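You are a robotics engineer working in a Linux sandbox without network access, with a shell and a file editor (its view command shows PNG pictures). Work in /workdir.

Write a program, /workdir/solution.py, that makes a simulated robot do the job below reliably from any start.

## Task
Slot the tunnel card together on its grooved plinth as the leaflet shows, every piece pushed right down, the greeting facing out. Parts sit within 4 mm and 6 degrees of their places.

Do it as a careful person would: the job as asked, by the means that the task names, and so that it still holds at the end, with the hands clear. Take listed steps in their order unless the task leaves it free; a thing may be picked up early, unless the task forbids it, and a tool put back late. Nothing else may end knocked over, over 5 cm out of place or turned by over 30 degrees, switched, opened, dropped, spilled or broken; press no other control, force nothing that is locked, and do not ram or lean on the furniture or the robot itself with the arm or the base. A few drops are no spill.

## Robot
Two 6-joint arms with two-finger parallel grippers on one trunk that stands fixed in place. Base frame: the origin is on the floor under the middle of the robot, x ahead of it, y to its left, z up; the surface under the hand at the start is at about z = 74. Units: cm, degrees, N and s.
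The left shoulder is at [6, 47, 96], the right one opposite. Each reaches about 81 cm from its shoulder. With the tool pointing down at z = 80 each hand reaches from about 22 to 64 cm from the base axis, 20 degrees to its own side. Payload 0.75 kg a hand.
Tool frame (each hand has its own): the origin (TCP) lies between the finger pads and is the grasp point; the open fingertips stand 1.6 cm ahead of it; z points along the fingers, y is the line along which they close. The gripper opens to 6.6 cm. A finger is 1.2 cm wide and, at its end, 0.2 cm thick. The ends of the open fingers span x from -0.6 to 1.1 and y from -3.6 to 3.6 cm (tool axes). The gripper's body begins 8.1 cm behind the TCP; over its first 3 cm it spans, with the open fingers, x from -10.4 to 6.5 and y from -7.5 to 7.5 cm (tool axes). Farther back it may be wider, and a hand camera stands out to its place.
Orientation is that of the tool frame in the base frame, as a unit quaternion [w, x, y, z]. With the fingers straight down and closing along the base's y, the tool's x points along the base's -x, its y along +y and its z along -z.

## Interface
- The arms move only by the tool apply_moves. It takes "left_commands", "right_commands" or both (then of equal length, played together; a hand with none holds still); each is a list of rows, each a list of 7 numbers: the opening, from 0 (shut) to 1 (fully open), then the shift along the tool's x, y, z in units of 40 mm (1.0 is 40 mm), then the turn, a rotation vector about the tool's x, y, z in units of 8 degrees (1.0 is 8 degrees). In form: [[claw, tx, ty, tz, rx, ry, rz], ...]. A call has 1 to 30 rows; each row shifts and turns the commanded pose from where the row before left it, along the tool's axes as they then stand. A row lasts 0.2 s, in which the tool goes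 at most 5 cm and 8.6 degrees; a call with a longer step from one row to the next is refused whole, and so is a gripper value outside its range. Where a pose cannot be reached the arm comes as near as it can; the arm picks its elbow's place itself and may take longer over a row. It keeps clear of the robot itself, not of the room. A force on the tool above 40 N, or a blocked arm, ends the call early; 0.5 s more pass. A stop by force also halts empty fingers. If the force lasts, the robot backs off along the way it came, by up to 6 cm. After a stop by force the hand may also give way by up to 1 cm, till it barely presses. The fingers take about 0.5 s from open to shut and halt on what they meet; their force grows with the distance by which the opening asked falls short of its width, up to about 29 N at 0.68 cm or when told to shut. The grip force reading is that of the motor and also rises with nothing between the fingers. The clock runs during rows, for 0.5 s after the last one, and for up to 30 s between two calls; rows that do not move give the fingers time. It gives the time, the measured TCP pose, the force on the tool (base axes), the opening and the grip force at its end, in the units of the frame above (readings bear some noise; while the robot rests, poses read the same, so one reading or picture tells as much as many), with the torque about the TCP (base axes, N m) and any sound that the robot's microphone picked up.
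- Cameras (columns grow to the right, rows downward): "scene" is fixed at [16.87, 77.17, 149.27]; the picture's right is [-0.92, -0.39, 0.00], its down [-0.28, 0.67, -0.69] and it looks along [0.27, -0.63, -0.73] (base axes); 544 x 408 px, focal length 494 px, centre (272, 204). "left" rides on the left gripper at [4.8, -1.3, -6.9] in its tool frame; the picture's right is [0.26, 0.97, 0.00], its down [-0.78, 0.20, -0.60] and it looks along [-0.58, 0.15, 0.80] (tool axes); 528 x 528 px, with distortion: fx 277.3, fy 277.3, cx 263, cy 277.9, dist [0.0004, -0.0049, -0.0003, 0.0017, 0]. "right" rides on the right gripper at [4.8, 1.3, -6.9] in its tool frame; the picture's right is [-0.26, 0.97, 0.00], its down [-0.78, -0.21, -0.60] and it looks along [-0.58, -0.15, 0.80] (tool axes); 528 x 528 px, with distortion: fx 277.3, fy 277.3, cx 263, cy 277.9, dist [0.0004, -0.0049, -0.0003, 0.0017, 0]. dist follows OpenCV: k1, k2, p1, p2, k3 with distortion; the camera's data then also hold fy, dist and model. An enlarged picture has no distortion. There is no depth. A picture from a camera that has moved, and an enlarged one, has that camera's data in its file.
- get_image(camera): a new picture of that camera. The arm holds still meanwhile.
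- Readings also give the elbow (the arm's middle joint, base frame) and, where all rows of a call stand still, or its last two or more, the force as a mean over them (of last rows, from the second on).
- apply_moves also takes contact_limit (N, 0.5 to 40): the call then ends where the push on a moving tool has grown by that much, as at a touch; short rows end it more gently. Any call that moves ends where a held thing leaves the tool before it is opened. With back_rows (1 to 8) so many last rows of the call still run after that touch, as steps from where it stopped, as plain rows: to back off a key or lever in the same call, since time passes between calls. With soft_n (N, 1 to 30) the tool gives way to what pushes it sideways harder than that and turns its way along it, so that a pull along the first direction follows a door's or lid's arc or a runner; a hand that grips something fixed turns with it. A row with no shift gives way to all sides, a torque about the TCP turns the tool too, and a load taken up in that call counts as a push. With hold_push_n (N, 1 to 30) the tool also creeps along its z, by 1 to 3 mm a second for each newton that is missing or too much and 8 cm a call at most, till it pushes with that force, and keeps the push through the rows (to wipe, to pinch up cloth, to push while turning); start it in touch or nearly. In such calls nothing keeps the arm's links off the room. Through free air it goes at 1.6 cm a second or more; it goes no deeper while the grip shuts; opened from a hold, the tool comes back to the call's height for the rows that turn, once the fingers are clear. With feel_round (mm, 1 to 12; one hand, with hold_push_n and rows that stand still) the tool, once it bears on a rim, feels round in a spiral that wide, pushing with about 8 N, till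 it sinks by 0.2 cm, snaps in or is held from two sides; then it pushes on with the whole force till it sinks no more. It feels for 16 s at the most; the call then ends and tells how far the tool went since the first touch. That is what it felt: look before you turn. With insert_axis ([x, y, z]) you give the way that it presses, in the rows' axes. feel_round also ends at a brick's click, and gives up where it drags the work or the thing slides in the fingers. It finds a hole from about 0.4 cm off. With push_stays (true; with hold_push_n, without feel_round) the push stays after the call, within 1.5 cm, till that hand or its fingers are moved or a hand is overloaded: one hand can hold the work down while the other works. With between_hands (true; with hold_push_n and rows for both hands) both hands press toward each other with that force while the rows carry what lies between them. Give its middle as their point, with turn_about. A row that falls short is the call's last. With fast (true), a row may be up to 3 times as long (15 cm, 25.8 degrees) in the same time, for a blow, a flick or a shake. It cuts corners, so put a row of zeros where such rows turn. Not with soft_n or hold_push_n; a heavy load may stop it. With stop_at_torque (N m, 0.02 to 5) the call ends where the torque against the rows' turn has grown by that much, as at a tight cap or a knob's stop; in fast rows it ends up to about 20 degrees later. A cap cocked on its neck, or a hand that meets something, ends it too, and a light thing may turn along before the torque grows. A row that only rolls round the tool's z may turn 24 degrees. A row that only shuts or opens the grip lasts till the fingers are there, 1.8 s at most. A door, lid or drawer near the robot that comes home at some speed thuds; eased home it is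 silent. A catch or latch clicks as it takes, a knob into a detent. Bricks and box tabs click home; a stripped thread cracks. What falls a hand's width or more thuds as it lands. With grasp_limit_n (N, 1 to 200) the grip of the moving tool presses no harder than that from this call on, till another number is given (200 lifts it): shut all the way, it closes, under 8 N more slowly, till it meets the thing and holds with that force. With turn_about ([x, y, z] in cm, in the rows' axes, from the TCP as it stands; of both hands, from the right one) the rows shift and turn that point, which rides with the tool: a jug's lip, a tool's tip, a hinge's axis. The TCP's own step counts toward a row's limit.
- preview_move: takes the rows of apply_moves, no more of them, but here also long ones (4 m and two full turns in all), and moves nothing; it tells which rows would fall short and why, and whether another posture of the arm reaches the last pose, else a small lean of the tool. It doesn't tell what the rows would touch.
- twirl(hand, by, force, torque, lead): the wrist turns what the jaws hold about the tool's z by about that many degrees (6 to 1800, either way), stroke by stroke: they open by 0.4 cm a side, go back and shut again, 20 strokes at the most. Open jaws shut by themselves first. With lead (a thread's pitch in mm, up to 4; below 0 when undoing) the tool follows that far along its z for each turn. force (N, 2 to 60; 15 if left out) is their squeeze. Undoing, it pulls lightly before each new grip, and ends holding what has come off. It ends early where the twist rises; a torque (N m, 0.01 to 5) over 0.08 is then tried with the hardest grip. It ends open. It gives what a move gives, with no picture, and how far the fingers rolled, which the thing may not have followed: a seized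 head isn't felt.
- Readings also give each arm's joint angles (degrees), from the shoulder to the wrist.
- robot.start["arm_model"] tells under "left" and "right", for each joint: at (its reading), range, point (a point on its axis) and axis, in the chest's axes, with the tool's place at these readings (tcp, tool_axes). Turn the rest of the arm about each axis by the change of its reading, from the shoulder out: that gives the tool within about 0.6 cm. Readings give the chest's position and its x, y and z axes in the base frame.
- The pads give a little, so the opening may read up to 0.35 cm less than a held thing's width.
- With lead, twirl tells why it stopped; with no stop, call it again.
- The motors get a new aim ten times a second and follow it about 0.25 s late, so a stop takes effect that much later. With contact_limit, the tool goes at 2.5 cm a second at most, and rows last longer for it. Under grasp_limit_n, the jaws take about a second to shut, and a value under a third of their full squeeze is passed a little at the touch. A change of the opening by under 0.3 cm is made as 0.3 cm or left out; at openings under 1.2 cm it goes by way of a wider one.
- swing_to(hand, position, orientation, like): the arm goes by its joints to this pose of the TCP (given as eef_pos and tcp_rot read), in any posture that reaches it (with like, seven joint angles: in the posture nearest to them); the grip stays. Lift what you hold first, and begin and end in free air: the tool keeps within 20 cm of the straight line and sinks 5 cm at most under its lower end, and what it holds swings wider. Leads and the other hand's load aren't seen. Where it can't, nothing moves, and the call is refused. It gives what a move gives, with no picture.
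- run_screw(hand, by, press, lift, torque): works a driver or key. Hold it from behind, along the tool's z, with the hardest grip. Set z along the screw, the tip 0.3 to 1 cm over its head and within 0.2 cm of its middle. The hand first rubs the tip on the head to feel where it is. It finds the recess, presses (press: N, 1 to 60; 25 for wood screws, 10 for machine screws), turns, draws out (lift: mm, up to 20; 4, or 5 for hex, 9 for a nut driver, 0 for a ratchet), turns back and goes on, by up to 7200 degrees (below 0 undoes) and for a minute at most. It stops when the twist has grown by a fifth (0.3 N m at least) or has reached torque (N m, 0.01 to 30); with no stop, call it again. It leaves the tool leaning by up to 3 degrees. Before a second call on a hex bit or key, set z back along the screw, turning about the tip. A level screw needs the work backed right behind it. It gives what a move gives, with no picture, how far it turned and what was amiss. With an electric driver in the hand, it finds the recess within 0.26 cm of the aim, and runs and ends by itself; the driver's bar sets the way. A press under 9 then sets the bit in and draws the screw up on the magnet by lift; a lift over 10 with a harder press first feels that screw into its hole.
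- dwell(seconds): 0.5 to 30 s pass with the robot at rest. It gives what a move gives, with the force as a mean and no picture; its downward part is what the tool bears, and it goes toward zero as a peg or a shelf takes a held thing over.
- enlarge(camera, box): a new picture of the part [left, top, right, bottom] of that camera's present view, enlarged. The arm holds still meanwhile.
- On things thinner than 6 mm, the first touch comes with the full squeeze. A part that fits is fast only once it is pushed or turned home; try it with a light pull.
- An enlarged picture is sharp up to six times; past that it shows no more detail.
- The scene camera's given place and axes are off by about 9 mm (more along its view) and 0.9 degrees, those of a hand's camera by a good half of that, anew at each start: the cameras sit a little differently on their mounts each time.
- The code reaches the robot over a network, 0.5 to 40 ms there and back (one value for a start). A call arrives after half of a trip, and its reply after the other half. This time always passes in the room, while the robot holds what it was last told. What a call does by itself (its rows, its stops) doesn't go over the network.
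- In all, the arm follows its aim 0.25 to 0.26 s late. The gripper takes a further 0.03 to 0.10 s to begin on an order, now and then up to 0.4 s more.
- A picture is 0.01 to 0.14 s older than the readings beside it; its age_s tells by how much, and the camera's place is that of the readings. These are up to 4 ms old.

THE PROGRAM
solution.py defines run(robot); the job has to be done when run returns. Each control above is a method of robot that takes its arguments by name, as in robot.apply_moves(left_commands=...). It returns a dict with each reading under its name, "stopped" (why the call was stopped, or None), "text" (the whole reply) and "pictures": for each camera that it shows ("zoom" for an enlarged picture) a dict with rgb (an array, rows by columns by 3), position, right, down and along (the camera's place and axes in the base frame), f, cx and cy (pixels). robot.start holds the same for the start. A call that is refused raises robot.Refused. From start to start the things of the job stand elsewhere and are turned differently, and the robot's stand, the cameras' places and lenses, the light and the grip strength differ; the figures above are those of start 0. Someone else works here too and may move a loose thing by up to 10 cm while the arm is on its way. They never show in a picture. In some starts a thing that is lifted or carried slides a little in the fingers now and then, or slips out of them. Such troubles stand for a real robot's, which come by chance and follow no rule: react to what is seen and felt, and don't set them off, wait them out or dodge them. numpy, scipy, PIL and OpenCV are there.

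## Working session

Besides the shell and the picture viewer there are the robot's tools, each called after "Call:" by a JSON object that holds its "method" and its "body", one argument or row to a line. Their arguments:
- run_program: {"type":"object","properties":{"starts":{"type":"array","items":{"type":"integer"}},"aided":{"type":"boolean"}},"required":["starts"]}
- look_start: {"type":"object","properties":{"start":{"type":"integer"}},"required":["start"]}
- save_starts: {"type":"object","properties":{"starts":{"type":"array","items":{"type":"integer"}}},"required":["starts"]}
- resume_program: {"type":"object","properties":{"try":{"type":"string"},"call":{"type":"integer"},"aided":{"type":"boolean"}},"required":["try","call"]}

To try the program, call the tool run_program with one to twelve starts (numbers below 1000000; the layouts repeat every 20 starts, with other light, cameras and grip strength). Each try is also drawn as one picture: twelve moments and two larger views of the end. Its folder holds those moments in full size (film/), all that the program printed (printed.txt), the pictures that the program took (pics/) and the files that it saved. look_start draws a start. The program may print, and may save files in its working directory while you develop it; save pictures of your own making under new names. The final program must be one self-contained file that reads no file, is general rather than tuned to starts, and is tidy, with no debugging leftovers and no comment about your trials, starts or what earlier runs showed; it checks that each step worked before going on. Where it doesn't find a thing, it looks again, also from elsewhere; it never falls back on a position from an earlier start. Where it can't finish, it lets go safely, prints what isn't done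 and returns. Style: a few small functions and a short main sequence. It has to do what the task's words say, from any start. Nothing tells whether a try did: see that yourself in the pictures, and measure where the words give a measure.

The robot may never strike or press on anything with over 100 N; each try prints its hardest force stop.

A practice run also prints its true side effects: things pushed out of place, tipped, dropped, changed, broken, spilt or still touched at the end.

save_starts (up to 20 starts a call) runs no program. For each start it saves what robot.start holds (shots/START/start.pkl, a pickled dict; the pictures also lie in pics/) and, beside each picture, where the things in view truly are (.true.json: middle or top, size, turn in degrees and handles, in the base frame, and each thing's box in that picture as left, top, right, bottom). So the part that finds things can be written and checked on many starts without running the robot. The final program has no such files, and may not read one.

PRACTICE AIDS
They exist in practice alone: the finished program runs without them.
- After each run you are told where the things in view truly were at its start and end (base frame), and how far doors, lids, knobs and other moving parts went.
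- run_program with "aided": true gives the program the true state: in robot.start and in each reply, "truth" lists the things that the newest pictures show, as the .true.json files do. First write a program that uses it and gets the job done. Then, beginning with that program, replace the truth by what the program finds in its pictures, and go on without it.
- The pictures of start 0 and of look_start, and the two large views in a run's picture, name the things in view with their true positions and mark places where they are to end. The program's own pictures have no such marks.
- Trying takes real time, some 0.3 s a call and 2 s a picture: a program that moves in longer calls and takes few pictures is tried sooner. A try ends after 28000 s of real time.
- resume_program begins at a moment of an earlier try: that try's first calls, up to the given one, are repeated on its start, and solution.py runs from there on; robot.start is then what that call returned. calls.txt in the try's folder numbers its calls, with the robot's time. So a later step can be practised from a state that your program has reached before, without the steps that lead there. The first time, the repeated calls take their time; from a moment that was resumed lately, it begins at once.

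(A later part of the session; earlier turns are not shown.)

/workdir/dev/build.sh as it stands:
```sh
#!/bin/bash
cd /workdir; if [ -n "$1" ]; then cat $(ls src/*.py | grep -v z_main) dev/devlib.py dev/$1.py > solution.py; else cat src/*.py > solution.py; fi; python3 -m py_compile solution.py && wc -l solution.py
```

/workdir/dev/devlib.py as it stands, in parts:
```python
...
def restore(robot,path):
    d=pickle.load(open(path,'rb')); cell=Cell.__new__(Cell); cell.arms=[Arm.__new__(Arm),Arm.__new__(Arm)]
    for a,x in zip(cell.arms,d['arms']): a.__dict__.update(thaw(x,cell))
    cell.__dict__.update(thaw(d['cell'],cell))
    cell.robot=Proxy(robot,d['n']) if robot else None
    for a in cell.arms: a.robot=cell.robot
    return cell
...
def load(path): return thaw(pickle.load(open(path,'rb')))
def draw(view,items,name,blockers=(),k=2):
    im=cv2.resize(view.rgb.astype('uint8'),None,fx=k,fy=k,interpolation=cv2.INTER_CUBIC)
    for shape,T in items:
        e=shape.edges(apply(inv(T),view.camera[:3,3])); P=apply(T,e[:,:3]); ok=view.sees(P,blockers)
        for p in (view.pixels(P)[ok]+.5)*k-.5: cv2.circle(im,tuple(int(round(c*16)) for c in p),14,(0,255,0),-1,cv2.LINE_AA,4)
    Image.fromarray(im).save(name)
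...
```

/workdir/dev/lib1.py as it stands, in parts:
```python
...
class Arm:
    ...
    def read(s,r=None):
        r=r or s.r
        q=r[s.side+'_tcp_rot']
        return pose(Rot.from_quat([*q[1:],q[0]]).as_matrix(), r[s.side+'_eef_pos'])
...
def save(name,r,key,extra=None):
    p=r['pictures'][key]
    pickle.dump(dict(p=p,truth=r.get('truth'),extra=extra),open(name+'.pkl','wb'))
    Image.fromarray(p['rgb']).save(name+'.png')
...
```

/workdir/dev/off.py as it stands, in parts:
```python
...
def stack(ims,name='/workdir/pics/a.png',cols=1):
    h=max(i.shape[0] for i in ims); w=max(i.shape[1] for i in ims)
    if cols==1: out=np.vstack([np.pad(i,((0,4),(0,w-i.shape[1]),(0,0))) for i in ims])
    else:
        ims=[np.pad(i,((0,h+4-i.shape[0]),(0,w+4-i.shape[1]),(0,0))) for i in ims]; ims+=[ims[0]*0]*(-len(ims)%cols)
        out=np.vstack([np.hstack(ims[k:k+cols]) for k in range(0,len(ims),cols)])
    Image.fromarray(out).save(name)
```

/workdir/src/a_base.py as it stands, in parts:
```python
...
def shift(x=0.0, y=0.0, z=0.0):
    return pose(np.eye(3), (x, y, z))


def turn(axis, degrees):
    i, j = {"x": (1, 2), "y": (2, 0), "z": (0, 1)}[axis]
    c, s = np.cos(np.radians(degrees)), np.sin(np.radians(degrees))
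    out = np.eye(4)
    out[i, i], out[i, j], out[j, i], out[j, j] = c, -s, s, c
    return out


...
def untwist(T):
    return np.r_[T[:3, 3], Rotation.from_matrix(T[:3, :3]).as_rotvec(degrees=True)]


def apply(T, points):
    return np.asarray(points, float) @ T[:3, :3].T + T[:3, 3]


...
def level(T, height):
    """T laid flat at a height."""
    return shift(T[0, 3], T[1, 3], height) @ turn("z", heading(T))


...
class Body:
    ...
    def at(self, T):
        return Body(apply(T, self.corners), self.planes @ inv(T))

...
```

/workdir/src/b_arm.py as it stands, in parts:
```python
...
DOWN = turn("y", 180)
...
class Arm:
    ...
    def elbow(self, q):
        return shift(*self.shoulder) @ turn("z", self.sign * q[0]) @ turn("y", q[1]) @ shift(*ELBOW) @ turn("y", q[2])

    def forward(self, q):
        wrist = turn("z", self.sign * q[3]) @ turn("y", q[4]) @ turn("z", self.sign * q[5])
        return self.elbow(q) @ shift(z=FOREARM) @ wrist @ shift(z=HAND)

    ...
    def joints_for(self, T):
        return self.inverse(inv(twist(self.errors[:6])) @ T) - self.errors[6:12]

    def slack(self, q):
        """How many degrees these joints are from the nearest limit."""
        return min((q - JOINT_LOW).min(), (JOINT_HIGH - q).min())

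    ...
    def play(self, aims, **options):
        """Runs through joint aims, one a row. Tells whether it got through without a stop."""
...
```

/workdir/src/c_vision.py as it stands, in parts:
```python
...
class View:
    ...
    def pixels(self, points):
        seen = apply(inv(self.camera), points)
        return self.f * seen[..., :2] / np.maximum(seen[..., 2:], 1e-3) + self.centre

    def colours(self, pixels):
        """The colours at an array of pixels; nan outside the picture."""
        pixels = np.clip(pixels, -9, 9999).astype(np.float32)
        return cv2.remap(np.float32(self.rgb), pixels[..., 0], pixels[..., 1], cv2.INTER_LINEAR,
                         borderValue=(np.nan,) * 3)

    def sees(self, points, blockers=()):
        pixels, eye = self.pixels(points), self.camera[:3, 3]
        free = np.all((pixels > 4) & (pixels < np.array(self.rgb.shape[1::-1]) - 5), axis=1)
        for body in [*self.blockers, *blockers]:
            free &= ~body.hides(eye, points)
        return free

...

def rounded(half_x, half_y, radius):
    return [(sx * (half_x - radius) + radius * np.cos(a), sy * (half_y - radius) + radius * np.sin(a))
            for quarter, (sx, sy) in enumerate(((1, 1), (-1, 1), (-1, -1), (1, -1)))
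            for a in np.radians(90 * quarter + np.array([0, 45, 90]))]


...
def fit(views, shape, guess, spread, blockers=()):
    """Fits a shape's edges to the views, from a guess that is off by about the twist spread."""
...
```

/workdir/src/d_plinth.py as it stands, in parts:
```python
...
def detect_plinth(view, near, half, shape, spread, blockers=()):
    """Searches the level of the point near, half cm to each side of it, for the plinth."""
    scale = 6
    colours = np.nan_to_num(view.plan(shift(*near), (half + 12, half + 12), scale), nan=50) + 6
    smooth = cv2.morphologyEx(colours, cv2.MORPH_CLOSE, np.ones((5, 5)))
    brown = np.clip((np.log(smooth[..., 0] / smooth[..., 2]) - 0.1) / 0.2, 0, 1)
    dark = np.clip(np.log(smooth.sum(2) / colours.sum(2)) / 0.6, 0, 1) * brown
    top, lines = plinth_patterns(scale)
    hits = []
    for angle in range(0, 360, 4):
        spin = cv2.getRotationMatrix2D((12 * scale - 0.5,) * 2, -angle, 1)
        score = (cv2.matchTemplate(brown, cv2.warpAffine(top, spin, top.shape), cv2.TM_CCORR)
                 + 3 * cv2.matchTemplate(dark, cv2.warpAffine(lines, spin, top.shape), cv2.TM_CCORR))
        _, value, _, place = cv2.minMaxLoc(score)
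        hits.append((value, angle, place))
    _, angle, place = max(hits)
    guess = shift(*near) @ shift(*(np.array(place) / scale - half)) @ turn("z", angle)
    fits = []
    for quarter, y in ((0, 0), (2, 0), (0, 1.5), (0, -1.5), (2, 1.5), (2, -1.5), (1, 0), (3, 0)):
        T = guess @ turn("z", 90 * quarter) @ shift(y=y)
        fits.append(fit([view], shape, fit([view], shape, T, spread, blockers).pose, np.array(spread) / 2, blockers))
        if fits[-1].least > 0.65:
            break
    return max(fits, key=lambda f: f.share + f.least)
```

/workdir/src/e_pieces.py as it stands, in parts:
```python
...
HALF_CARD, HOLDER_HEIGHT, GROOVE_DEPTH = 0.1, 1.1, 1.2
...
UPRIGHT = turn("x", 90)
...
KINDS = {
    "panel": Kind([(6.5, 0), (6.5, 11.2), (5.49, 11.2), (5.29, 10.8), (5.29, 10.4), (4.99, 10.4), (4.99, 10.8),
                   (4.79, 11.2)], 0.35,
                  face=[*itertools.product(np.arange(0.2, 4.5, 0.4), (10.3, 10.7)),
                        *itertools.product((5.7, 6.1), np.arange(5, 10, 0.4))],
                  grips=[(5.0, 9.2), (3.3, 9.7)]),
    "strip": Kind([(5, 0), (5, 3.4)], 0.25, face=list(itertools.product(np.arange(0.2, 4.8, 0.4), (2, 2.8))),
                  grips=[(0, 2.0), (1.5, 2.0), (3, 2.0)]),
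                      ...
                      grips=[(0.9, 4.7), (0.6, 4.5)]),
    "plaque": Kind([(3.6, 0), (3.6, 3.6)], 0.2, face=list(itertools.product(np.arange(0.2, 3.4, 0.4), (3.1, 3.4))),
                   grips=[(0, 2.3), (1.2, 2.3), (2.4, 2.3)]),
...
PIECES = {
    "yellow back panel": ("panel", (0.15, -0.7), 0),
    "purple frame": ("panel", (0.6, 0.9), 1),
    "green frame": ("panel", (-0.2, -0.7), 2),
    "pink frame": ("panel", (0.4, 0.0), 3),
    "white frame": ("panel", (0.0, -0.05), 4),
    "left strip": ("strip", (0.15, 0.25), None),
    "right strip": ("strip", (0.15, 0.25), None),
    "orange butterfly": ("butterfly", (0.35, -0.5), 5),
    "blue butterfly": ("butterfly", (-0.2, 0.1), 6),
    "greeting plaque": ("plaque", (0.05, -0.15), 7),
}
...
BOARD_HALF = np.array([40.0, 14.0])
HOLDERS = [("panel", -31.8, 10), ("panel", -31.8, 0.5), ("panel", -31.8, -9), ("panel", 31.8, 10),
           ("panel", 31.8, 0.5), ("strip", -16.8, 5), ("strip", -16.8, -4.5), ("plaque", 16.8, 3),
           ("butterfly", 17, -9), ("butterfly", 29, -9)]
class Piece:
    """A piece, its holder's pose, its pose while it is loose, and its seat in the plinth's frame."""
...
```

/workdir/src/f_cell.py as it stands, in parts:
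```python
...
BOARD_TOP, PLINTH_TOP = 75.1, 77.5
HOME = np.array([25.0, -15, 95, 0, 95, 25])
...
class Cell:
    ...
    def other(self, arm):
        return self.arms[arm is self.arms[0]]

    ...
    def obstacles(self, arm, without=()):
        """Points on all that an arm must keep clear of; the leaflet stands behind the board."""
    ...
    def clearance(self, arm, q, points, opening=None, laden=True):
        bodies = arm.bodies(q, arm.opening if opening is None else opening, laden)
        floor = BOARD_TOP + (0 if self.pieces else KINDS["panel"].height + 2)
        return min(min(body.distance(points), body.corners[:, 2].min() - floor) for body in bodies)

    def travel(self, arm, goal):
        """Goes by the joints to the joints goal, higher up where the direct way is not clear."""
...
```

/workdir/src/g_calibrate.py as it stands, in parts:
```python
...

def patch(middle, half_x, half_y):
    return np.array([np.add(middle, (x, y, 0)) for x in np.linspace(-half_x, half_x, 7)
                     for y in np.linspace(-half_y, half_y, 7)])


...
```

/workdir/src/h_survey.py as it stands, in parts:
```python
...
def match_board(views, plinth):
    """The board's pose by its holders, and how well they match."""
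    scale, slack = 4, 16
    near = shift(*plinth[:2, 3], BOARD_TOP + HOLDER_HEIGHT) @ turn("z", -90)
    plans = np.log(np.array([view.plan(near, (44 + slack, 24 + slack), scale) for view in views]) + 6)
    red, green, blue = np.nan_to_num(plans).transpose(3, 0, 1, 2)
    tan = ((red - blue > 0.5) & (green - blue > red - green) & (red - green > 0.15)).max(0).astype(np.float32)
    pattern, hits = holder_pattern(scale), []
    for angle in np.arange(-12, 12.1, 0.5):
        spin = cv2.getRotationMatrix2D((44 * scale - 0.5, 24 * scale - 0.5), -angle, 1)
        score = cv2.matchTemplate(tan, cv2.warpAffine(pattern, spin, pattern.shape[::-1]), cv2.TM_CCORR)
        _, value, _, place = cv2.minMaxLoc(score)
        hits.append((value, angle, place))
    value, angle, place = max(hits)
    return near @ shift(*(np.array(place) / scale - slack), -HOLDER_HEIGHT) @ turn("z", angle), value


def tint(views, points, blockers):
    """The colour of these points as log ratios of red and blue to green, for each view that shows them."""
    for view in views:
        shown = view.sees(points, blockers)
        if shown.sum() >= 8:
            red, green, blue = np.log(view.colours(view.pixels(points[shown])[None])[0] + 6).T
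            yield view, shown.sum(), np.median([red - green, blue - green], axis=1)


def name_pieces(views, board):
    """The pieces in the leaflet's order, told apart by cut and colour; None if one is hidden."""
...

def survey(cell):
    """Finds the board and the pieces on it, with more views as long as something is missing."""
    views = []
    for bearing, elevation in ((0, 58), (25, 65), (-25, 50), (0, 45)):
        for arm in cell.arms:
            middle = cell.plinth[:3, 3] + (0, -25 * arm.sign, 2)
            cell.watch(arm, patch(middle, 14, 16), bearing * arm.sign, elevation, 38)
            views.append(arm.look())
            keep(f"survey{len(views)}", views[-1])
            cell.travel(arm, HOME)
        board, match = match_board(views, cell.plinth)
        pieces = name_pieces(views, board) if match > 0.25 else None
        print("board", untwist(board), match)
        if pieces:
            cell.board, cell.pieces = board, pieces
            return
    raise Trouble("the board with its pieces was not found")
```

Call:
{"method": "run_program", "body": {
  "starts": [0,1,2,4]
}}

```text
start 0: the program ran to its end; ended at 184 s after 69 calls; force stops 0; side effects: none; picture: runs/013_start0/film.png
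truly, at the start (base frame, cm): grooved plinth middle [43.7, 11.2, 76.3], turned 87.0 degrees; yellow back panel middle [50.7, 45.0, 80.7], turned -90.0 degrees; purple frame middle [41.3, -18.6, 80.7], turned -90.0 degrees; green frame middle [31.4, 44.9, 80.7], turned -90.0 degrees; pink frame middle [50.8, -18.6, 80.7], turned -90.0 degrees; white frame middle [40.9, 45.0, 80.7], turned -90.0 degrees; slotted strip middle [45.8, 30.0, 76.8], turned -90.0 degrees; slotted strip middle [36.3, 30.0, 76.8], turned -90.0 degrees; orange card butterfly middle [32.0, -15.9, 78.1], turned -90.0 degrees; blue card butterfly middle [32.0, -3.9, 78.1], turned -90.0 degrees; greeting plaque middle [44.0, -3.6, 76.9], turned -90.0 degrees; grey project board middle [40.9, 13.2, 75.1], turned -90.0 degrees
truly, at the end (base frame, cm): grooved plinth middle [43.7, 11.2, 76.3], turned 87.0 degrees; yellow back panel middle [50.7, 45.0, 80.7], turned -90.0 degrees; purple frame middle [41.3, -18.6, 80.7], turned -90.0 degrees; green frame middle [31.4, 44.9, 80.7], turned -90.0 degrees; pink frame middle [50.8, -18.6, 80.7], turned -90.0 degrees; white frame middle [40.9, 45.0, 80.7], turned -90.0 degrees; slotted strip middle [45.8, 30.0, 76.8], turned -90.0 degrees; slotted strip middle [36.3, 30.0, 76.8], turned -90.0 degrees; orange card butterfly middle [32.0, -15.9, 78.1], turned -90.0 degrees; blue card butterfly middle [32.0, -3.9, 78.1], turned -90.0 degrees; greeting plaque middle [44.0, -3.6, 76.9], turned -90.0 degrees; grey project board middle [40.9, 13.2, 75.1], turned -90.0 degrees
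cal [13, 13] [4.3 0.5 2.  1.2 1.8 1.  1.2 1.9 9.  1.1 2.5 0.8 1.  0.4 0.4 0.5 0.8 1.  0.9 1.5 0.9 1.4 1.4 1.3 0.6 1.2]
[-0.28 -0.08  0.07 -0.02  0.3  -0.03  1.22 -0.16 -0.23 -1.88 -2.93 -2.67 -0.39 -0.06  0.29 -0.43  0.49  0.59]
[ 0.28  0.08 -0.05  0.03  0.07  0.03 -0.62  0.35 -0.75 -0.59  1.89 -0.17 -0.06  0.1  -0.17  0.23  0.07  0.06]
[44.59 10.81 77.5 ] 86.10276237726058 80.04157447814941
CHECKPOINT cal 63
panel [ 0.13 -0.49] panel [ 0.03 -0.07] panel [-0.12 -0.31] panel [0.34 0.1 ] panel [0.4  0.64] strip [ 0.2  -0.11] strip [ 0.22 -0.31] plaque [ 0.09 -0.16] butterfly [-0.01  0.  ] butterfly [-0.01  0.  ] board [ 41.09  12.81  75.1   -0.    -0.   -90.5 ] 0.6418746709823608
[('yello', -32.0, 10.0), ('purpl', 32.0, 1.0), ('green', -32.0, -9.0), ('pink ', 32.0, 10.0), ('white', -32.0, 1.0), ('left ', -17.0, 5.0), ('right', -17.0, -4.0), ('orang', 17.0, -9.0), ('blue ', 29.0, -9.0), ('greet', 17.0, 3.0)] 91.08297896385193
CHECKPOINT survey 69

start 1: the program ran to its end; ended at 170 s after 69 calls; force stops 0; side effects: none; picture: runs/013_start1/film.png
truly, at the start (base frame, cm): grooved plinth middle [37.3, 6.7, 76.3], turned 90.0 degrees; yellow back panel middle [50.9, 40.5, 80.7], turned -91.0 degrees; purple frame middle [39.6, -22.8, 80.7], turned -91.0 degrees; green frame middle [31.6, 41.0, 80.7], turned -91.0 degrees; pink frame middle [49.1, -23.1, 80.7], turned -91.0 degrees; white frame middle [41.1, 40.8, 80.7], turned -91.0 degrees; slotted strip middle [45.5, 25.6, 76.8], turned -91.0 degrees; slotted strip middle [36.0, 25.9, 76.8], turned -91.0 degrees; orange card butterfly middle [30.4, -19.8, 78.1], turned -91.0 degrees; blue card butterfly middle [30.7, -7.8, 78.1], turned -91.0 degrees; greeting plaque middle [42.7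, -7.9, 76.9], turned -91.0 degrees; grey project board middle [40.1, 9.0, 75.1], turned -91.0 degrees
truly, at the end (base frame, cm): grooved plinth middle [37.3, 6.7, 76.3], turned 90.0 degrees; yellow back panel middle [50.9, 40.5, 80.7], turned -91.0 degrees; purple frame middle [39.6, -22.8, 80.7], turned -91.0 degrees; green frame middle [31.6, 41.0, 80.7], turned -91.0 degrees; pink frame middle [49.1, -23.1, 80.7], turned -91.0 degrees; white frame middle [41.1, 40.8, 80.7], turned -91.0 degrees; slotted strip middle [45.5, 25.6, 76.8], turned -91.0 degrees; slotted strip middle [36.0, 25.9, 76.8], turned -91.0 degrees; orange card butterfly middle [30.4, -19.8, 78.1], turned -91.0 degrees; blue card butterfly middle [30.7, -7.8, 78.1], turned -91.0 degrees; greeting plaque middle [42.7, -7.9, 76.9], turned -91.0 degrees
cal [13, 12] [1.4 0.6 0.8 0.3 0.3 0.9 1.1 1.1 0.8 0.7 1.  0.5 0.7 2.  2.5 0.4 2.1 0.9 1.4 0.6 1.6 1.3 3.4 1.  3.3]
[ 0.35  0.03  0.11 -0.07  0.14 -0.03 -0.81 -0.07 -0.07  0.16 -0.78 -3.17  0.41 -0.3  -0.5   0.54  0.11  0.15]
[-0.35 -0.03 -0.19 -0.21  0.64  0.03  1.46 -0.4  -0.7  -2.53 -2.37  0.31  0.25 -0.15  0.05  0.3   0.3   0.18]
[38.64  7.25 77.5 ] 90.29282064802081 74.47055888175964
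CHECKPOINT cal 63
panel [ 0.12 -0.48] panel [ 0.03 -0.06] panel [-0.15 -0.34] panel [0.33 0.09] panel [0.38 0.63] strip [ 0.2  -0.17] strip [ 0.22 -0.32] plaque [ 0.09 -0.16] butterfly [ 0.05 -0.07] butterfly [ 0.11 -0.13] board [ 40.64   9.5   75.1   -0.    -0.   -90.5 ] 0.4971693456172943
[('yello', -32.0, 10.0), ('purpl', 32.0, 0.0), ('green', -32.0, -9.0), ('pink ', 32.0, 10.0), ('white', -32.0, 0.0), ('left ', -17.0, 5.0), ('right', -17.0, -4.0), ('orang', 29.0, -9.0), ('blue ', 17.0, -9.0), ('greet', 17.0, 3.0)] 83.11389327049255
CHECKPOINT survey 69

start 2: the program ran to its end; ended at 183 s after 68 calls; force stops 0; side effects: none; picture: runs/013_start2/film.png
truly, at the start (base frame, cm): grooved plinth middle [41.8, 6.6, 76.3], turned -82.0 degrees; yellow back panel middle [46.5, 40.1, 80.7], turned -89.0 degrees; purple frame middle [37.3, -23.6, 80.7], turned -89.0 degrees; green frame middle [27.2, 39.9, 80.7], turned -89.0 degrees; pink frame middle [46.8, -23.5, 80.7], turned -89.0 degrees; white frame middle [36.7, 40.0, 80.7], turned -89.0 degrees; slotted strip middle [41.6, 25.0, 76.8], turned -89.0 degrees; slotted strip middle [32.1, 24.9, 76.8], turned -89.0 degrees; orange card butterfly middle [28.0, -20.9, 78.1], turned -89.0 degrees; blue card butterfly middle [27.9, -8.9, 78.1], turned -89.0 degrees; greeting plaque middle [39.9, -8.6, 76.9], turned -89.0 degrees; grey project board middle [36.8, 8.2, 75.1], turned -89.0 degrees; tunnel card leaflet middle [64.9, -1.5, 87.3], turned -84.0 degrees
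truly, at the end (base frame, cm): grooved plinth middle [41.8, 6.6, 76.3], turned -82.0 degrees; yellow back panel middle [46.5, 40.1, 80.7], turned -89.0 degrees; purple frame middle [37.3, -23.6, 80.7], turned -89.0 degrees; green frame middle [27.2, 39.9, 80.7], turned -89.0 degrees; pink frame middle [46.8, -23.5, 80.7], turned -89.0 degrees; white frame middle [36.7, 40.0, 80.7], turned -89.0 degrees; slotted strip middle [41.6, 25.0, 76.8], turned -89.0 degrees; slotted strip middle [32.1, 24.9, 76.8], turned -89.0 degrees; orange card butterfly middle [28.0, -20.9, 78.1], turned -89.0 degrees; blue card butterfly middle [27.9, -8.9, 78.1], turned -89.0 degrees; greeting plaque middle [39.9, -8.6, 76.9], turned -89.0 degrees
cal [13, 13] [8.7 1.7 1.3 2.3 1.1 2.5 1.5 1.7 1.2 2.1 0.4 1.7 4.9 1.2 0.8 1.9 1.4 0.6 1.3 1.1 1.4 1.8 1.6 2.7 1.4 1. ]
[ 0.28 -0.    0.16 -0.17 -0.06 -0.02 -0.69  0.09  0.14  0.73  2.79  0.33  0.37  0.39 -0.17  0.05  0.16  0.02]
[-0.28  0.   -0.12 -0.31  0.29  0.02  1.12 -0.34 -0.02 -2.16  1.15 -2.2   0.02 -0.18 -0.47 -0.3   0.01 -0.11]
[41.27  7.14 77.5 ] -82.00438653699698 81.2219488620758
CHECKPOINT cal 62
panel [ 0.11 -0.48] panel [ 0.02 -0.05] panel [-0.1  -0.31] panel [0.32 0.11] panel [0.37 0.65] strip [ 0.21 -0.25] strip [ 0.23 -0.36] plaque [ 0.08 -0.16] butterfly [-0.  0.] butterfly [ 0.18 -0.32] board [ 35.52   8.64  75.1    0.     0.   -89.  ] 0.6200287342071533
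[('yello', -32.0, 10.0), ('purpl', 32.0, 0.0), ('green', -32.0, -9.0), ('pink ', 32.0, 10.0), ('white', -32.0, 0.0), ('left ', -17.0, 5.0), ('right', -17.0, -5.0), ('orang', 29.0, -9.0), ('blue ', 17.0, -9.0), ('greet', 17.0, 3.0)] 91.18438458442688
CHECKPOINT survey 68

start 4: the program ran to its end; ended at 183 s after 71 calls; force stops 0; side effects: none; picture: runs/013_start4/film.png
truly, at the start (base frame, cm): grooved plinth middle [46.8, 4.4, 76.3], turned -91.0 degrees; yellow back panel middle [56.4, 36.0, 80.7], turned -91.0 degrees; purple frame middle [45.4, -27.4, 80.7], turned -91.0 degrees; green frame middle [37.1, 36.4, 80.7], turned -91.0 degrees; pink frame middle [54.9, -27.6, 80.7], turned -91.0 degrees; white frame middle [46.6, 36.2, 80.7], turned -91.0 degrees; slotted strip middle [51.1, 21.1, 76.8], turned -91.0 degrees; slotted strip middle [41.6, 21.3, 76.8], turned -91.0 degrees; orange card butterfly middle [36.2, -24.4, 78.1], turned -91.0 degrees; blue card butterfly middle [36.5, -12.4, 78.1], turned -91.0 degrees; greeting plaque middle [48.5, -12.5, 76.9], turned -91.0 degrees; grey project board middle [45.8, 4.4, 75.1], turned -91.0 degrees; tunnel card leaflet middle [75.9, -1.7, 87.3], turned -91.0 degrees
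truly, at the end (base frame, cm): grooved plinth middle [46.8, 4.4, 76.3], turned -91.0 degrees; yellow back panel middle [56.4, 36.0, 80.7], turned -91.0 degrees; purple frame middle [45.4, -27.4, 80.7], turned -91.0 degrees; green frame middle [37.1, 36.4, 80.7], turned -91.0 degrees; pink frame middle [54.9, -27.6, 80.7], turned -91.0 degrees; white frame middle [46.6, 36.2, 80.7], turned -91.0 degrees; slotted strip middle [51.1, 21.1, 76.8], turned -91.0 degrees; slotted strip middle [41.6, 21.3, 76.8], turned -91.0 degrees; orange card butterfly middle [36.2, -24.4, 78.1], turned -91.0 degrees; blue card butterfly middle [36.5, -12.4, 78.1], turned -91.0 degrees; greeting plaque middle [48.5, -12.5, 76.9], turned -91.0 degrees
cal [13, 13] [1.5 2.1 1.  1.3 0.6 1.4 0.6 0.9 0.6 1.3 0.3 0.7 1.  3.7 1.3 1.9 2.7 2.6 3.3 1.3 3.1 1.2 1.5 1.5 1.8 1.9]
[ 0.19  0.23  0.1  -0.11  0.11  0.03 -0.92 -0.21  0.14  0.26  1.27 -1.72  0.24  0.28  0.65  0.48 -0.11 -0.05]
[-0.19 -0.23  0.11 -0.04  0.16 -0.03  0.35  0.1  -0.56  2.   -2.59 -0.31  0.03 -0.15 -0.01 -0.15 -0.01 -0.03]
[47.27  5.33 77.5 ] -90.31684407162999 76.16447305679321
CHECKPOINT cal 65
panel [ 0.12 -0.48] panel [ 0.03 -0.06] panel [-0.14 -0.34] panel [0.31 0.1 ] panel [0.38 0.63] strip [ 0.2  -0.19] strip [ 0.21 -0.35] plaque [ 0.08 -0.16] butterfly [-0.  0.] butterfly [ 0.06 -0.11] board [ 45.52   5.33  75.1    0.     0.   -90.  ] 0.7023484706878662
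[('yello', -32.0, 10.0), ('purpl', 32.0, 0.0), ('green', -32.0, -9.0), ('pink ', 32.0, 10.0), ('white', -32.0, 0.0), ('left ', -17.0, 5.0), ('right', -17.0, -4.0), ('orang', 29.0, -9.0), ('blue ', 17.0, -9.0), ('greet', 17.0, 3.0)] 84.4979898929596
CHECKPOINT survey 71
```

```bash
cd /workdir; python3 - <<'E'
s=open('/workdir/src/c_vision.py').read()
s=s.replace('''def rounded(''','''class Group:
    """Shapes that keep their poses to each other."""

    def __init__(self, parts):
        self.parts = parts

    def edges(self, eye):
        rows = [(shape.edges(apply(inv(T), eye)), T) for shape, T in self.parts]
        return np.vstack([np.c_[apply(T, e[:, :3]), e[:, 3:6] @ T[:3, :3].T, e[:, 6:]] for e, T in rows])


def rounded(''')
open('/workdir/src/c_vision.py','w').write(s)
s=open('/workdir/src/h_survey.py').read()
s=s.replace('''    return near @ shift(*(np.array(place) / scale - slack), -HOLDER_HEIGHT) @ turn("z", angle), value
''','''    board = near @ shift(*(np.array(place) / scale - slack), -HOLDER_HEIGHT) @ turn("z", angle)
    holders = Group([(KINDS[cut].holder, shift(x, y)) for cut, x, y in HOLDERS])
    for spread in (0.6, 0.2):
        cards = [KINDS[cut].body.at(board @ shift(x, y) @ UPRIGHT) for cut, x, y in HOLDERS]
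        found = fit(views, holders, board, (spread, spread, 0.1, 0.1, 0.1, spread), cards)
        board = level(found.pose, BOARD_TOP)
    return board, found.share
''').replace("value, angle, place = max(hits)","_, angle, place = max(hits)")
s=s.replace("np.median([red - green, blue - green], axis=1)","np.mean([red - green, blue - green], axis=1)")
s=s.replace("match > 0.25","match > 0.35")
open('/workdir/src/h_survey.py','w').write(s)
s=open('/workdir/src/e_pieces.py').read()
for a,b in (("(0.15, -0.7)","(0.12, -0.48)"),("(0.6, 0.9)","(0.38, 0.64)"),("(-0.2, -0.7)","(-0.13, -0.32)"),("(0.4, 0.0)","(0.32, 0.1)"),("(0.0, -0.05)","(0.03, -0.06)"),("(0.15, 0.25)","(0.1, 0.1)"),("(0.35, -0.5)","(0.25, -0.4)"),("(-0.2, 0.1)","(-0.1, 0.0)"),("(0.05, -0.15)","(0.08, -0.16)")): s=s.replace(a,b)
open('/workdir/src/e_pieces.py','w').write(s)
E
cat > dev/t6.py <<'E'
exec(open('/workdir/dev/off.py').read())
ims=[]
for R in sys.argv[1:]:
    cell=restore(None,R+'/ck_cal.pkl'); V=[load(f) for f in sorted(glob.glob(R+'/survey?.pkl'))]
    B,m=match_board(V,cell.plinth); P=name_pieces(V,B); print('\n',untwist(B),m)
    for v in V:
        draw(v,[(p.kind.holder,p.holder) for p in P],'/tmp/x.png',[p.kind.body.at(p.pose) for p in P],k=2); ims.append(np.array(Image.open('/tmp/x.png'))[:640])
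stack(ims[:4],cols=2)
E
python3 dev/t6.py runs/013_start*; python3 -c "
from PIL import Image
im=Image.open('/workdir/pics/a.png'); im.thumbnail((1500,1500)); im.save('/workdir/pics/a.png')"
```

```text
panel [ 0.07 -0.41] panel [-0.03  0.04] panel [-0.12 -0.11] panel [0.22 0.21] panel [0.19 0.51] strip [0.1  0.24] strip [0.1  0.21] plaque [ 0.02 -0.05] butterfly [-0.1   0.12] butterfly [ 0.11 -0.08] 
 [ 41.62  12.82  75.1   -0.    -0.   -90.38] 0.6361556064073226
panel [ 0.04 -0.37] panel [-0.04  0.07] panel [-0.17 -0.15] panel [0.23 0.22] panel [0.23 0.57] strip [0.07 0.27] strip [0.06 0.26] plaque [ 0.02 -0.05] butterfly [-0.12  0.17] butterfly [ 0.21 -0.22] 
 [ 41.36   9.54  75.1   -0.    -0.   -90.6 ] 0.8166491043203372
panel [ 0.07 -0.41] panel [-0.04  0.05] panel [-0.08 -0.05] panel [0.2  0.22] panel [0.15 0.47] strip [0.09 0.24] strip [0.11 0.18] plaque [ 0.   -0.05] butterfly [-0.07  0.08] butterfly [ 0.12 -0.15] 
 [ 36.14   8.64  75.1    0.     0.   -89.05] 0.6274018379281537
panel [ 0.05 -0.38] panel [-0.05  0.09] panel [-0.16 -0.08] panel [0.19 0.19] panel [0.18 0.53] strip [0.08 0.27] strip [0.07 0.26] plaque [ 0.   -0.06] butterfly [-0.13  0.15] butterfly [ 0.19 -0.24] 
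 [ 46.18   5.35  75.1   -0.    -0.   -90.2 ] 0.7357563850687623
```

View /workdir/pics/a.png

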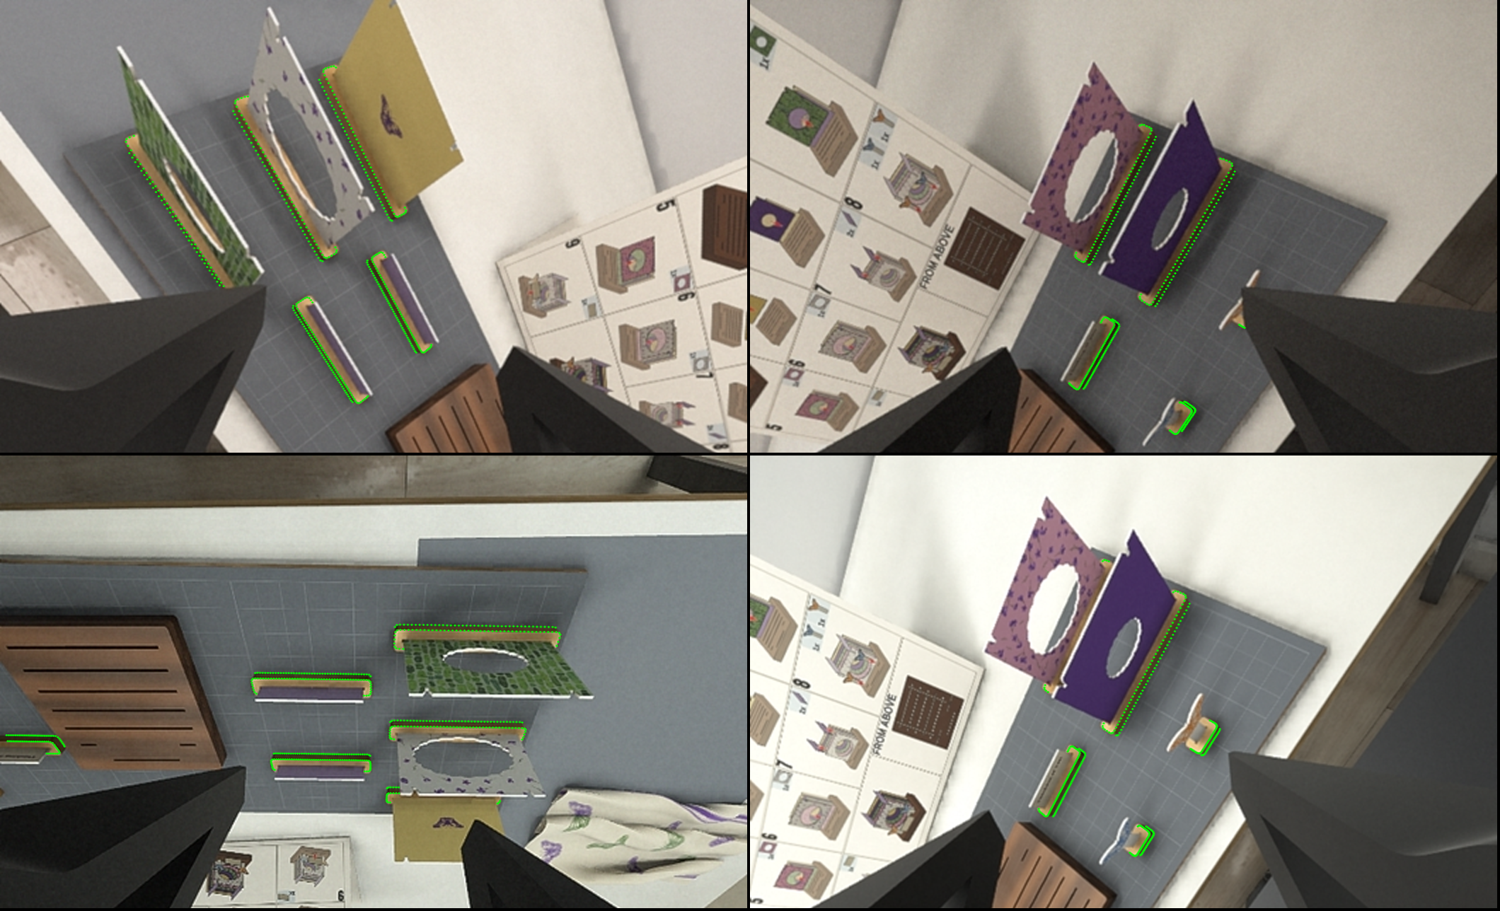

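```bash
cd /workdir; python3 - <<'E'
s=open('/workdir/src/h_survey.py').read()
a=s.index('def tint'); b=s.index('def survey')
s=s[:a]+'''def tints(view, points, blockers):
    """The colours of those points that the view shows, as log ratios of red and blue to green."""
    shown = view.sees(points, blockers)
    red, green, blue = np.log(view.colours(view.pixels(points)[None])[0][shown] + 6).T
    return np.c_[red - green, blue - green]


def name_pieces(views, board):
    """The pieces in the leaflet's order, told apart by cut and colour; None if one is hidden."""
    holders = [board @ shift(x, y) for _, x, y in HOLDERS]
    cards = [KINDS[cut].body.at(T @ UPRIGHT) for (cut, _, _), T in zip(HOLDERS, holders)]
    ground = apply(board, patch((0, 0, 0), *(BOARD_HALF - 1.5), 20))
    greys = [np.median(tints(view, ground, cards), axis=0) for view in views]
    costs = []
    for (cut, _, _), T, card in zip(HOLDERS, holders, cards):
        face, others = apply(T @ UPRIGHT, KINDS[cut].face), [c for c in cards if c is not card]
        seen = np.vstack([tints(view, face, others) - grey for view, grey in zip(views, greys)
                          if apply(inv(T), view.camera[:3, 3])[1] < -5] or [np.zeros((0, 2))])
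        if len(seen) < len(face) / 3:
            return None
        print(cut, seen.mean(0).round(2), end=" ")
        costs.append([norm(seen.mean(0) - colour) ** 2 + 99 * (cut != c) for c, colour, _ in PIECES.values()])
    _, order = linear_sum_assignment(np.transpose(costs))
    return [Piece(name, holders[k]) for name, k in zip(PIECES, order)]


'''+s[b:]
s=s.replace("((0, 58), (25, 65), (-25, 50), (0, 45))","((0, 52), (25, 60), (-25, 50), (0, 42))")
open('/workdir/src/h_survey.py','w').write(s)
s=open('/workdir/src/g_calibrate.py').read()
s=s.replace('''def patch(middle, half_x, half_y):
    return np.array([np.add(middle, (x, y, 0)) for x in np.linspace(-half_x, half_x, 7)
                     for y in np.linspace(-half_y, half_y, 7)])''','''def patch(middle, half_x, half_y, count=7):
    return np.array([np.add(middle, (x, y, 0)) for x in np.linspace(-half_x, half_x, count)
                     for y in np.linspace(-half_y, half_y, count)])''')
open('/workdir/src/g_calibrate.py','w').write(s)
s=open('/workdir/src/e_pieces.py').read()
s=s.replace('''face=[*itertools.product(np.arange(0.2, 4.5, 0.4), (10.3, 10.7)),
                        *itertools.product((5.7, 6.1), np.arange(5, 10, 0.4))],''','''face=list(itertools.product((5.2, 5.5, 5.8), np.arange(4, 9.5, 0.3))),''')
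s=s.replace("(2, 2.8)","(2.2, 2.6)").replace("(3.1, 3.4)","(2.2, 2.8)")
open('/workdir/src/e_pieces.py','w').write(s)
E
python3 dev/t6.py runs/013_start*; cat dev/e5.py | head -40
```

```text
panel [ 0.13 -0.49] panel [ 0.04 -0.06] panel [-0.13 -0.35] panel [0.35 0.12] panel [0.4  0.65] strip [0.16 0.17] strip [0.16 0.14] plaque [ 0.09 -0.16] butterfly [-0.03  0.04] butterfly [ 0.19 -0.18] 
 [ 41.62  12.82  75.1   -0.    -0.   -90.38] 0.6361556064073226
panel [ 0.13 -0.48] panel [ 0.04 -0.05] panel [-0.16 -0.37] panel [0.33 0.12] panel [0.39 0.64] strip [0.16 0.18] strip [0.15 0.17] plaque [ 0.1  -0.16] butterfly [-0.05  0.08] butterfly [ 0.28 -0.31] 
 [ 41.36   9.54  75.1   -0.    -0.   -90.6 ] 0.8166491043203372
panel [ 0.12 -0.48] panel [ 0.02 -0.04] panel [-0.07 -0.25] panel [0.33 0.13] panel [0.37 0.65] strip [0.14 0.19] strip [0.15 0.12] plaque [ 0.08 -0.15] butterfly [-0.02  0.02] butterfly [ 0.19 -0.25] 
 [ 36.14   8.64  75.1    0.     0.   -89.05] 0.6274018379281537
panel [ 0.12 -0.48] panel [ 0.03 -0.05] panel [-0.15 -0.36] panel [0.32 0.12] panel [0.38 0.65] strip [0.15 0.18] strip [0.14 0.17] plaque [ 0.09 -0.16] butterfly [-0.05  0.06] butterfly [ 0.26 -0.32] 
 [ 46.18   5.35  75.1   -0.    -0.   -90.2 ] 0.7357563850687623
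def run(robot):
    L=Arm(robot,'left'); R=Arm(robot,'right')
    rng=np.random.default_rng(1)
    T=pose(rot('z',-90)@rot('y',-45)@DOWN,(42,14,90)); L.goj(T); q0=L.ik(T); print(q0)
    tip=np.array([*(T[:3,:3].T@[0,-1,-9.5]),1])
    def trial(name,f,n=10):
        E=[];X=[]
        for i in range(n):
            d=rng.normal(0,.25,6); L.play([L.fk(q0+rng.normal(0,.5,6))])
            f(q0+d); E.append(q0+d-L.ik(L.read())); X.append((L.read()@tip-L.fk(q0+d)@tip)[:3])
        print(name,'lag',np.mean(E,0),'sd',np.std(E,0),'tip sd',np.std(X,0))
    band=np.array([.3,1.3,.5,.5,.65,.5])
    trial('plain',lambda q:L.play([L.fk(q)]))
    sg=np.array([1,1,1,1,1,1])
    for n in (1,3,6):
        trial('ramp%d'%n,lambda q:L.play([L.fk(q-band*sg),L.fk(q-2*band*sg),L.fk(q-2*band*sg)]+[L.fk(q-2*band*sg*(1-k/n)) for k in range(1,n+1)]))
    trial('ease',lambda q:L.play([L.fk(q-band*sg),L.fk(q-2*band*sg),L.fk(q-2*band*sg)]+[L.fk(q-2*band*sg*(1-k/8)**2) for k in range(1,9)]))
    for a0,n,hold in ((1.2,10,1),(1.2,28,1),(1.2,14,2),(.8,20,1)):
        trial('dither %s %s %s'%(a0,n,hold),lambda q:L.play([L.fk(q+a0*band*[1,1,-1,1,-1,1]*(1-k/n)*(-1)**k) for k in range(n+1) for _ in range(hold)]))
    # pushes
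    L.claw=0
    P=thing(robot,'plinth')
    for k in range(2):
        P=thing(robot,'plinth') if k==0 else np.array(t['centre'])
        L.goj(pose(DOWN,(P[0]-10,P[1]+6,88)),pad=2); L.go(pose(DOWN,(P[0]-10,P[1]+6,78.3)),step=1.5); L.rep()
        if k==1: break
        for j in range(1,6):
            r=L.go(pose(DOWN,(P[0]-10+2*j,P[1]+6,78.3)),step=.7); t=[t for t in r['truth'] if 'plinth' in t['name']][0]; L.rep(str(t['centre'])+str(t['yaw']))
        L.go(pose(DOWN,(P[0]-1,P[1]+7,90)))
        break
    L.goj(pose(DOWN,(30,30,100)))
```

```bash
cd /workdir; sed -i 's/(0.1, 0.1), None/(0.15, 0.17), None/; s/(0.25, -0.4)/(0.23, -0.27)/; s/(-0.1, 0.0), 6/(-0.04, 0.05), 6/' src/e_pieces.py
cat > dev/x3.py <<'E'
def run(robot):
    st=os.getcwd().split('_start')[-1]
    cell=restore(robot,f'/workdir/runs/013_start{st}/ck_survey.pkl'); rng=np.random.default_rng(0); log=[]
    for arm in cell.arms:
        for k in range(7):
            while True:
                T=shift(rng.uniform(28,55),-arm.sign*rng.uniform(0,35),rng.uniform(94,100))@turn('z',90*arm.sign)@turn('y',-rng.uniform(15,60))@DOWN
                q=arm.joints_for(T)
                if arm.slack(q)>8 and cell.clearance(arm,q,cell.obstacles(arm))>4: break
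            cell.travel(arm,q); log.append((arm.side,k,0,arm.aim,arm.joints))
            d=rng.choice([-1,1],6)*np.array([1,1.5,1,1.2,1.2,1.2])
            for n in (3,8):
                for s in (1,-1):
                    arm.play(list(np.linspace(arm.aim,q+s*d*1.5,n+1)[1:])); log.append((arm.side,k,n,arm.aim,arm.joints))
            for j in range(8):
                arm.play([arm.aim+d*(np.array([.5,1.6,.7,.8,.8,.8]) if j==0 else .15)]); log.append((arm.side,k,-1-j,arm.aim,arm.joints))
        cell.travel(arm,HOME)
    pickle.dump(log,open('log.pkl','wb'))
E
dev/build.sh x3
```

```text
885 solution.py
```

Call:
{"method": "resume_program", "body": {
  "try": "013_start1",
  "call": 69
}}

```text
start 1: the program ran to its end; ended at 412 s after 187 calls; force stops 0; side effects: none; picture: runs/014_start1/film.png
truly, at the start (base frame, cm): grooved plinth middle [37.3, 6.7, 76.3], turned 90.0 degrees; yellow back panel middle [50.9, 40.5, 80.7], turned -91.0 degrees; purple frame middle [39.6, -22.8, 80.7], turned -91.0 degrees; green frame middle [31.6, 41.0, 80.7], turned -91.0 degrees; pink frame middle [49.1, -23.1, 80.7], turned -91.0 degrees; white frame middle [41.1, 40.8, 80.7], turned -91.0 degrees; slotted strip middle [45.5, 25.6, 76.8], turned -91.0 degrees; slotted strip middle [36.0, 25.9, 76.8], turned -91.0 degrees; orange card butterfly middle [30.4, -19.8, 78.1], turned -91.0 degrees; blue card butterfly middle [30.7, -7.8, 78.1], turned -91.0 degrees; greeting plaque middle [42.7, -7.9, 76.9], turned -91.0 degrees; grey project board middle [40.1, 9.0, 75.1], turned -91.0 degrees
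truly, at the end (base frame, cm): grooved plinth middle [37.3, 6.7, 76.3], turned 90.0 degrees; yellow back panel middle [50.9, 40.5, 80.7], turned -91.0 degrees; purple frame middle [39.6, -22.8, 80.7], turned -91.0 degrees; green frame middle [31.6, 41.0, 80.7], turned -91.0 degrees; pink frame middle [49.1, -23.1, 80.7], turned -91.0 degrees; white frame middle [41.1, 40.8, 80.7], turned -91.0 degrees; slotted strip middle [45.5, 25.6, 76.8], turned -91.0 degrees; slotted strip middle [36.0, 25.9, 76.8], turned -91.0 degrees; orange card butterfly middle [30.4, -19.8, 78.1], turned -91.0 degrees; blue card butterfly middle [30.7, -7.8, 78.1], turned -91.0 degrees; greeting plaque middle [42.7, -7.9, 76.9], turned -91.0 degrees
```

Call:
{"method": "resume_program", "body": {
  "try": "013_start4",
  "call": 71
}}

```text
start 4: the program ran to its end; ended at 431 s after 186 calls; force stops 0; side effects: none; picture: runs/015_start4/film.png
truly, at the start (base frame, cm): grooved plinth middle [46.8, 4.4, 76.3], turned -91.0 degrees; yellow back panel middle [56.4, 36.0, 80.7], turned -91.0 degrees; purple frame middle [45.4, -27.4, 80.7], turned -91.0 degrees; green frame middle [37.1, 36.4, 80.7], turned -91.0 degrees; pink frame middle [54.9, -27.6, 80.7], turned -91.0 degrees; white frame middle [46.6, 36.2, 80.7], turned -91.0 degrees; slotted strip middle [51.1, 21.1, 76.8], turned -91.0 degrees; slotted strip middle [41.6, 21.3, 76.8], turned -91.0 degrees; orange card butterfly middle [36.2, -24.4, 78.1], turned -91.0 degrees; blue card butterfly middle [36.5, -12.4, 78.1], turned -91.0 degrees; greeting plaque middle [48.5, -12.5, 76.9], turned -91.0 degrees; grey project board middle [45.8, 4.4, 75.1], turned -91.0 degrees; tunnel card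 leaflet middle [75.9, -1.7, 87.3], turned -91.0 degrees
truly, at the end (base frame, cm): grooved plinth middle [46.8, 4.4, 76.3], turned -91.0 degrees; yellow back panel middle [56.4, 36.0, 80.7], turned -91.0 degrees; purple frame middle [45.4, -27.4, 80.7], turned -91.0 degrees; green frame middle [37.1, 36.4, 80.7], turned -91.0 degrees; pink frame middle [54.9, -27.6, 80.7], turned -91.0 degrees; white frame middle [46.6, 36.2, 80.7], turned -91.0 degrees; slotted strip middle [51.1, 21.1, 76.8], turned -91.0 degrees; slotted strip middle [41.6, 21.3, 76.8], turned -91.0 degrees; orange card butterfly middle [36.2, -24.4, 78.1], turned -91.0 degrees; blue card butterfly middle [36.5, -12.4, 78.1], turned -91.0 degrees; greeting plaque middle [48.5, -12.5, 76.9], turned -91.0 degrees
```

```bash
cd /workdir; cat > dev/t7.py <<'E'
exec(open('/workdir/dev/off.py').read())
for R,ck in (('014_start1','013_start1'),('015_start4','013_start4')):
    cell=restore(None,f'/workdir/runs/{ck}/ck_survey.pkl'); log=pickle.load(open(f'/workdir/runs/{R}/log.pkl','rb'))
    for arm in cell.arms:
        L=[l for l in log if l[0]==arm.side]; aim=np.array([l[3] for l in L]); q=np.array([l[4] for l in L]); n=np.array([l[2] for l in L])
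        lag=aim-q; d=np.sign(np.diff(aim,axis=0,prepend=aim[:1]))
        def load(q):
            def U(q): E=arm.elbow(q); T=arm.forward(q); return (0.8*(E[2,3]/2)+.7*apply(E,(0,0,15))[2]+1.0*apply(T,(-.5,0,-11))[2])*.098
            return np.array([(U(q+np.eye(6)[j]*.1)-U(q))/np.radians(.1) for j in range(6)])
        G=np.array([load(x) for x in q]); print(R,arm.side,'G',G.mean(0),G.std(0))
        for name,m in (('n3',n==3),('n8',n==8),('creep',n<0)):
            out=[]
            for j in range(6):
                A=np.c_[d[m,j],G[m,j]] if j in(1,2,3,4) else d[m,j][:,None]
                if j in (1,2): A=np.c_[A,d[m,j]*(abs(G[m,j])-abs(G[:,j]).mean())]
                c=np.linalg.lstsq(A,lag[m,j],rcond=None)[0]; out.append(f'{c} {np.std(lag[m,j]-A@c):.2f}')
            print('  ',name,' | '.join(out))
        if arm.side=='left': print(np.round((lag*d)[4:13].T,2))
E
python3 dev/t7.py
```

```text
014_start1 left G [ 0.   -6.64 -3.9   0.5   0.03 -0.  ] [0.   1.56 0.19 0.13 0.16 0.  ]
   n3 [0.16] 0.15 | [1.05 0.06 0.09] 0.21 | [ 0.51  0.07 -0.28] 0.18 | [ 0.32 -1.13] 0.24 | [ 0.4 -1.1] 0.13 | [0.29] 0.34
   n8 [0.23] 0.14 | [1.11 0.06 0.1 ] 0.18 | [0.53 0.06 0.2 ] 0.24 | [ 0.27 -1.18] 0.22 | [ 0.24 -0.2 ] 0.19 | [0.2] 0.19
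   creep [0.19] 0.10 | [1.02 0.07 0.16] 0.15 | [ 0.35  0.06 -0.3 ] 0.19 | [ 0.04 -0.93] 0.24 | [ 0.18 -0.78] 0.18 | [0.15] 0.24
[[ 0.37 -0.04  0.12  0.05  0.09  0.19  0.22  0.27  0.15]
 [ 1.85  0.56  0.58  0.63  0.61  0.77  0.87  0.92  1.02]
 [ 0.51  0.11  0.24  0.3   0.56  0.02 -0.06  0.06 -0.18]
 [ 0.63 -0.32 -0.12 -0.17 -0.1  -0.09 -0.13 -0.12 -0.3 ]
 [ 0.6   0.03 -0.19 -0.12 -0.05  0.08  0.25  0.2   0.37]
 [-0.01  0.62  0.02  0.17  0.32  0.27  0.32 -0.    0.26]]
014_start1 right G [ 0.   -6.59 -3.62  0.57  0.19 -0.  ] [0.   1.09 0.28 0.15 0.2  0.  ]
   n3 [0.2] 0.13 | [1.01 0.04 0.11] 0.21 | [0.37 0.13 0.22] 0.25 | [ 0.27 -0.62] 0.22 | [ 0.32 -0.23] 0.24 | [0.18] 0.27
   n8 [0.25] 0.15 | [0.84 0.04 0.07] 0.16 | [ 0.48  0.09 -0.02] 0.20 | [ 0.3  -0.53] 0.14 | [ 0.27 -0.35] 0.16 | [0.03] 0.29
   creep [0.08] 0.12 | [0.97 0.05 0.17] 0.17 | [ 0.33  0.07 -0.1 ] 0.20 | [ 0.11 -0.52] 0.17 | [ 0.22 -0.64] 0.18 | [0.31] 0.20
015_start4 left G [ 0.   -6.76 -3.94  0.49 -0.   -0.  ] [0.   1.57 0.19 0.13 0.16 0.  ]
   n3 [0.15] 0.11 | [0.99 0.04 0.09] 0.16 | [ 0.35  0.02 -0.8 ] 0.20 | [ 0.24 -0.9 ] 0.27 | [ 0.33 -0.43] 0.12 | [0.26] 0.28
   n8 [0.14] 0.09 | [0.95 0.05 0.06] 0.20 | [0.38 0.01 0.13] 0.20 | [ 0.29 -0.82] 0.21 | [ 0.19 -0.15] 0.19 | [0.08] 0.26
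   creep [0.28] 0.09 | [0.86 0.07 0.17] 0.13 | [ 0.26  0.01 -0.54] 0.21 | [-0.02 -0.72] 0.21 | [ 0.19 -1.06] 0.19 | [0.13] 0.28
[[ 0.34  0.04  0.03 -0.01 -0.05 -0.03  0.01 -0.02  0.04]
 [ 1.69  0.62  0.58  0.58  0.65  0.71  0.56  0.45  0.51]
 [ 0.09  0.45  0.52  0.2   0.54  0.32  0.34  0.53  0.48]
 [ 0.51  0.04 -0.1  -0.06 -0.12 -0.18 -0.09 -0.1   0.  ]
 [ 0.19  0.12  0.14 -0.17 -0.17  0.18 -0.02 -0.16 -0.06]
 [ 0.02  0.21  0.24  0.33  0.5   0.61  0.03  0.19  0.19]]
015_start4 right G [ 0.   -7.04 -3.69  0.54  0.13 -0.  ] [0.   1.51 0.38 0.17 0.23 0.  ]
   n3 [0.16] 0.11 | [1.15 0.07 0.07] 0.18 | [0.45 0.07 0.08] 0.16 | [0.24 0.18] 0.31 | [ 0.32 -0.17] 0.12 | [0.16] 0.19
   n8 [0.15] 0.08 | [1.12 0.07 0.12] 0.22 | [0.44 0.05 0.27] 0.21 | [0.29 0.03] 0.23 | [ 0.2  -0.05] 0.20 | [0.1] 0.20
   creep [0.09] 0.07 | [0.97 0.09 0.12] 0.21 | [ 0.41  0.04 -0.48] 0.18 | [ 0.08 -0.06] 0.26 | [ 0.15 -0.23] 0.17 | [0.23] 0.22
```

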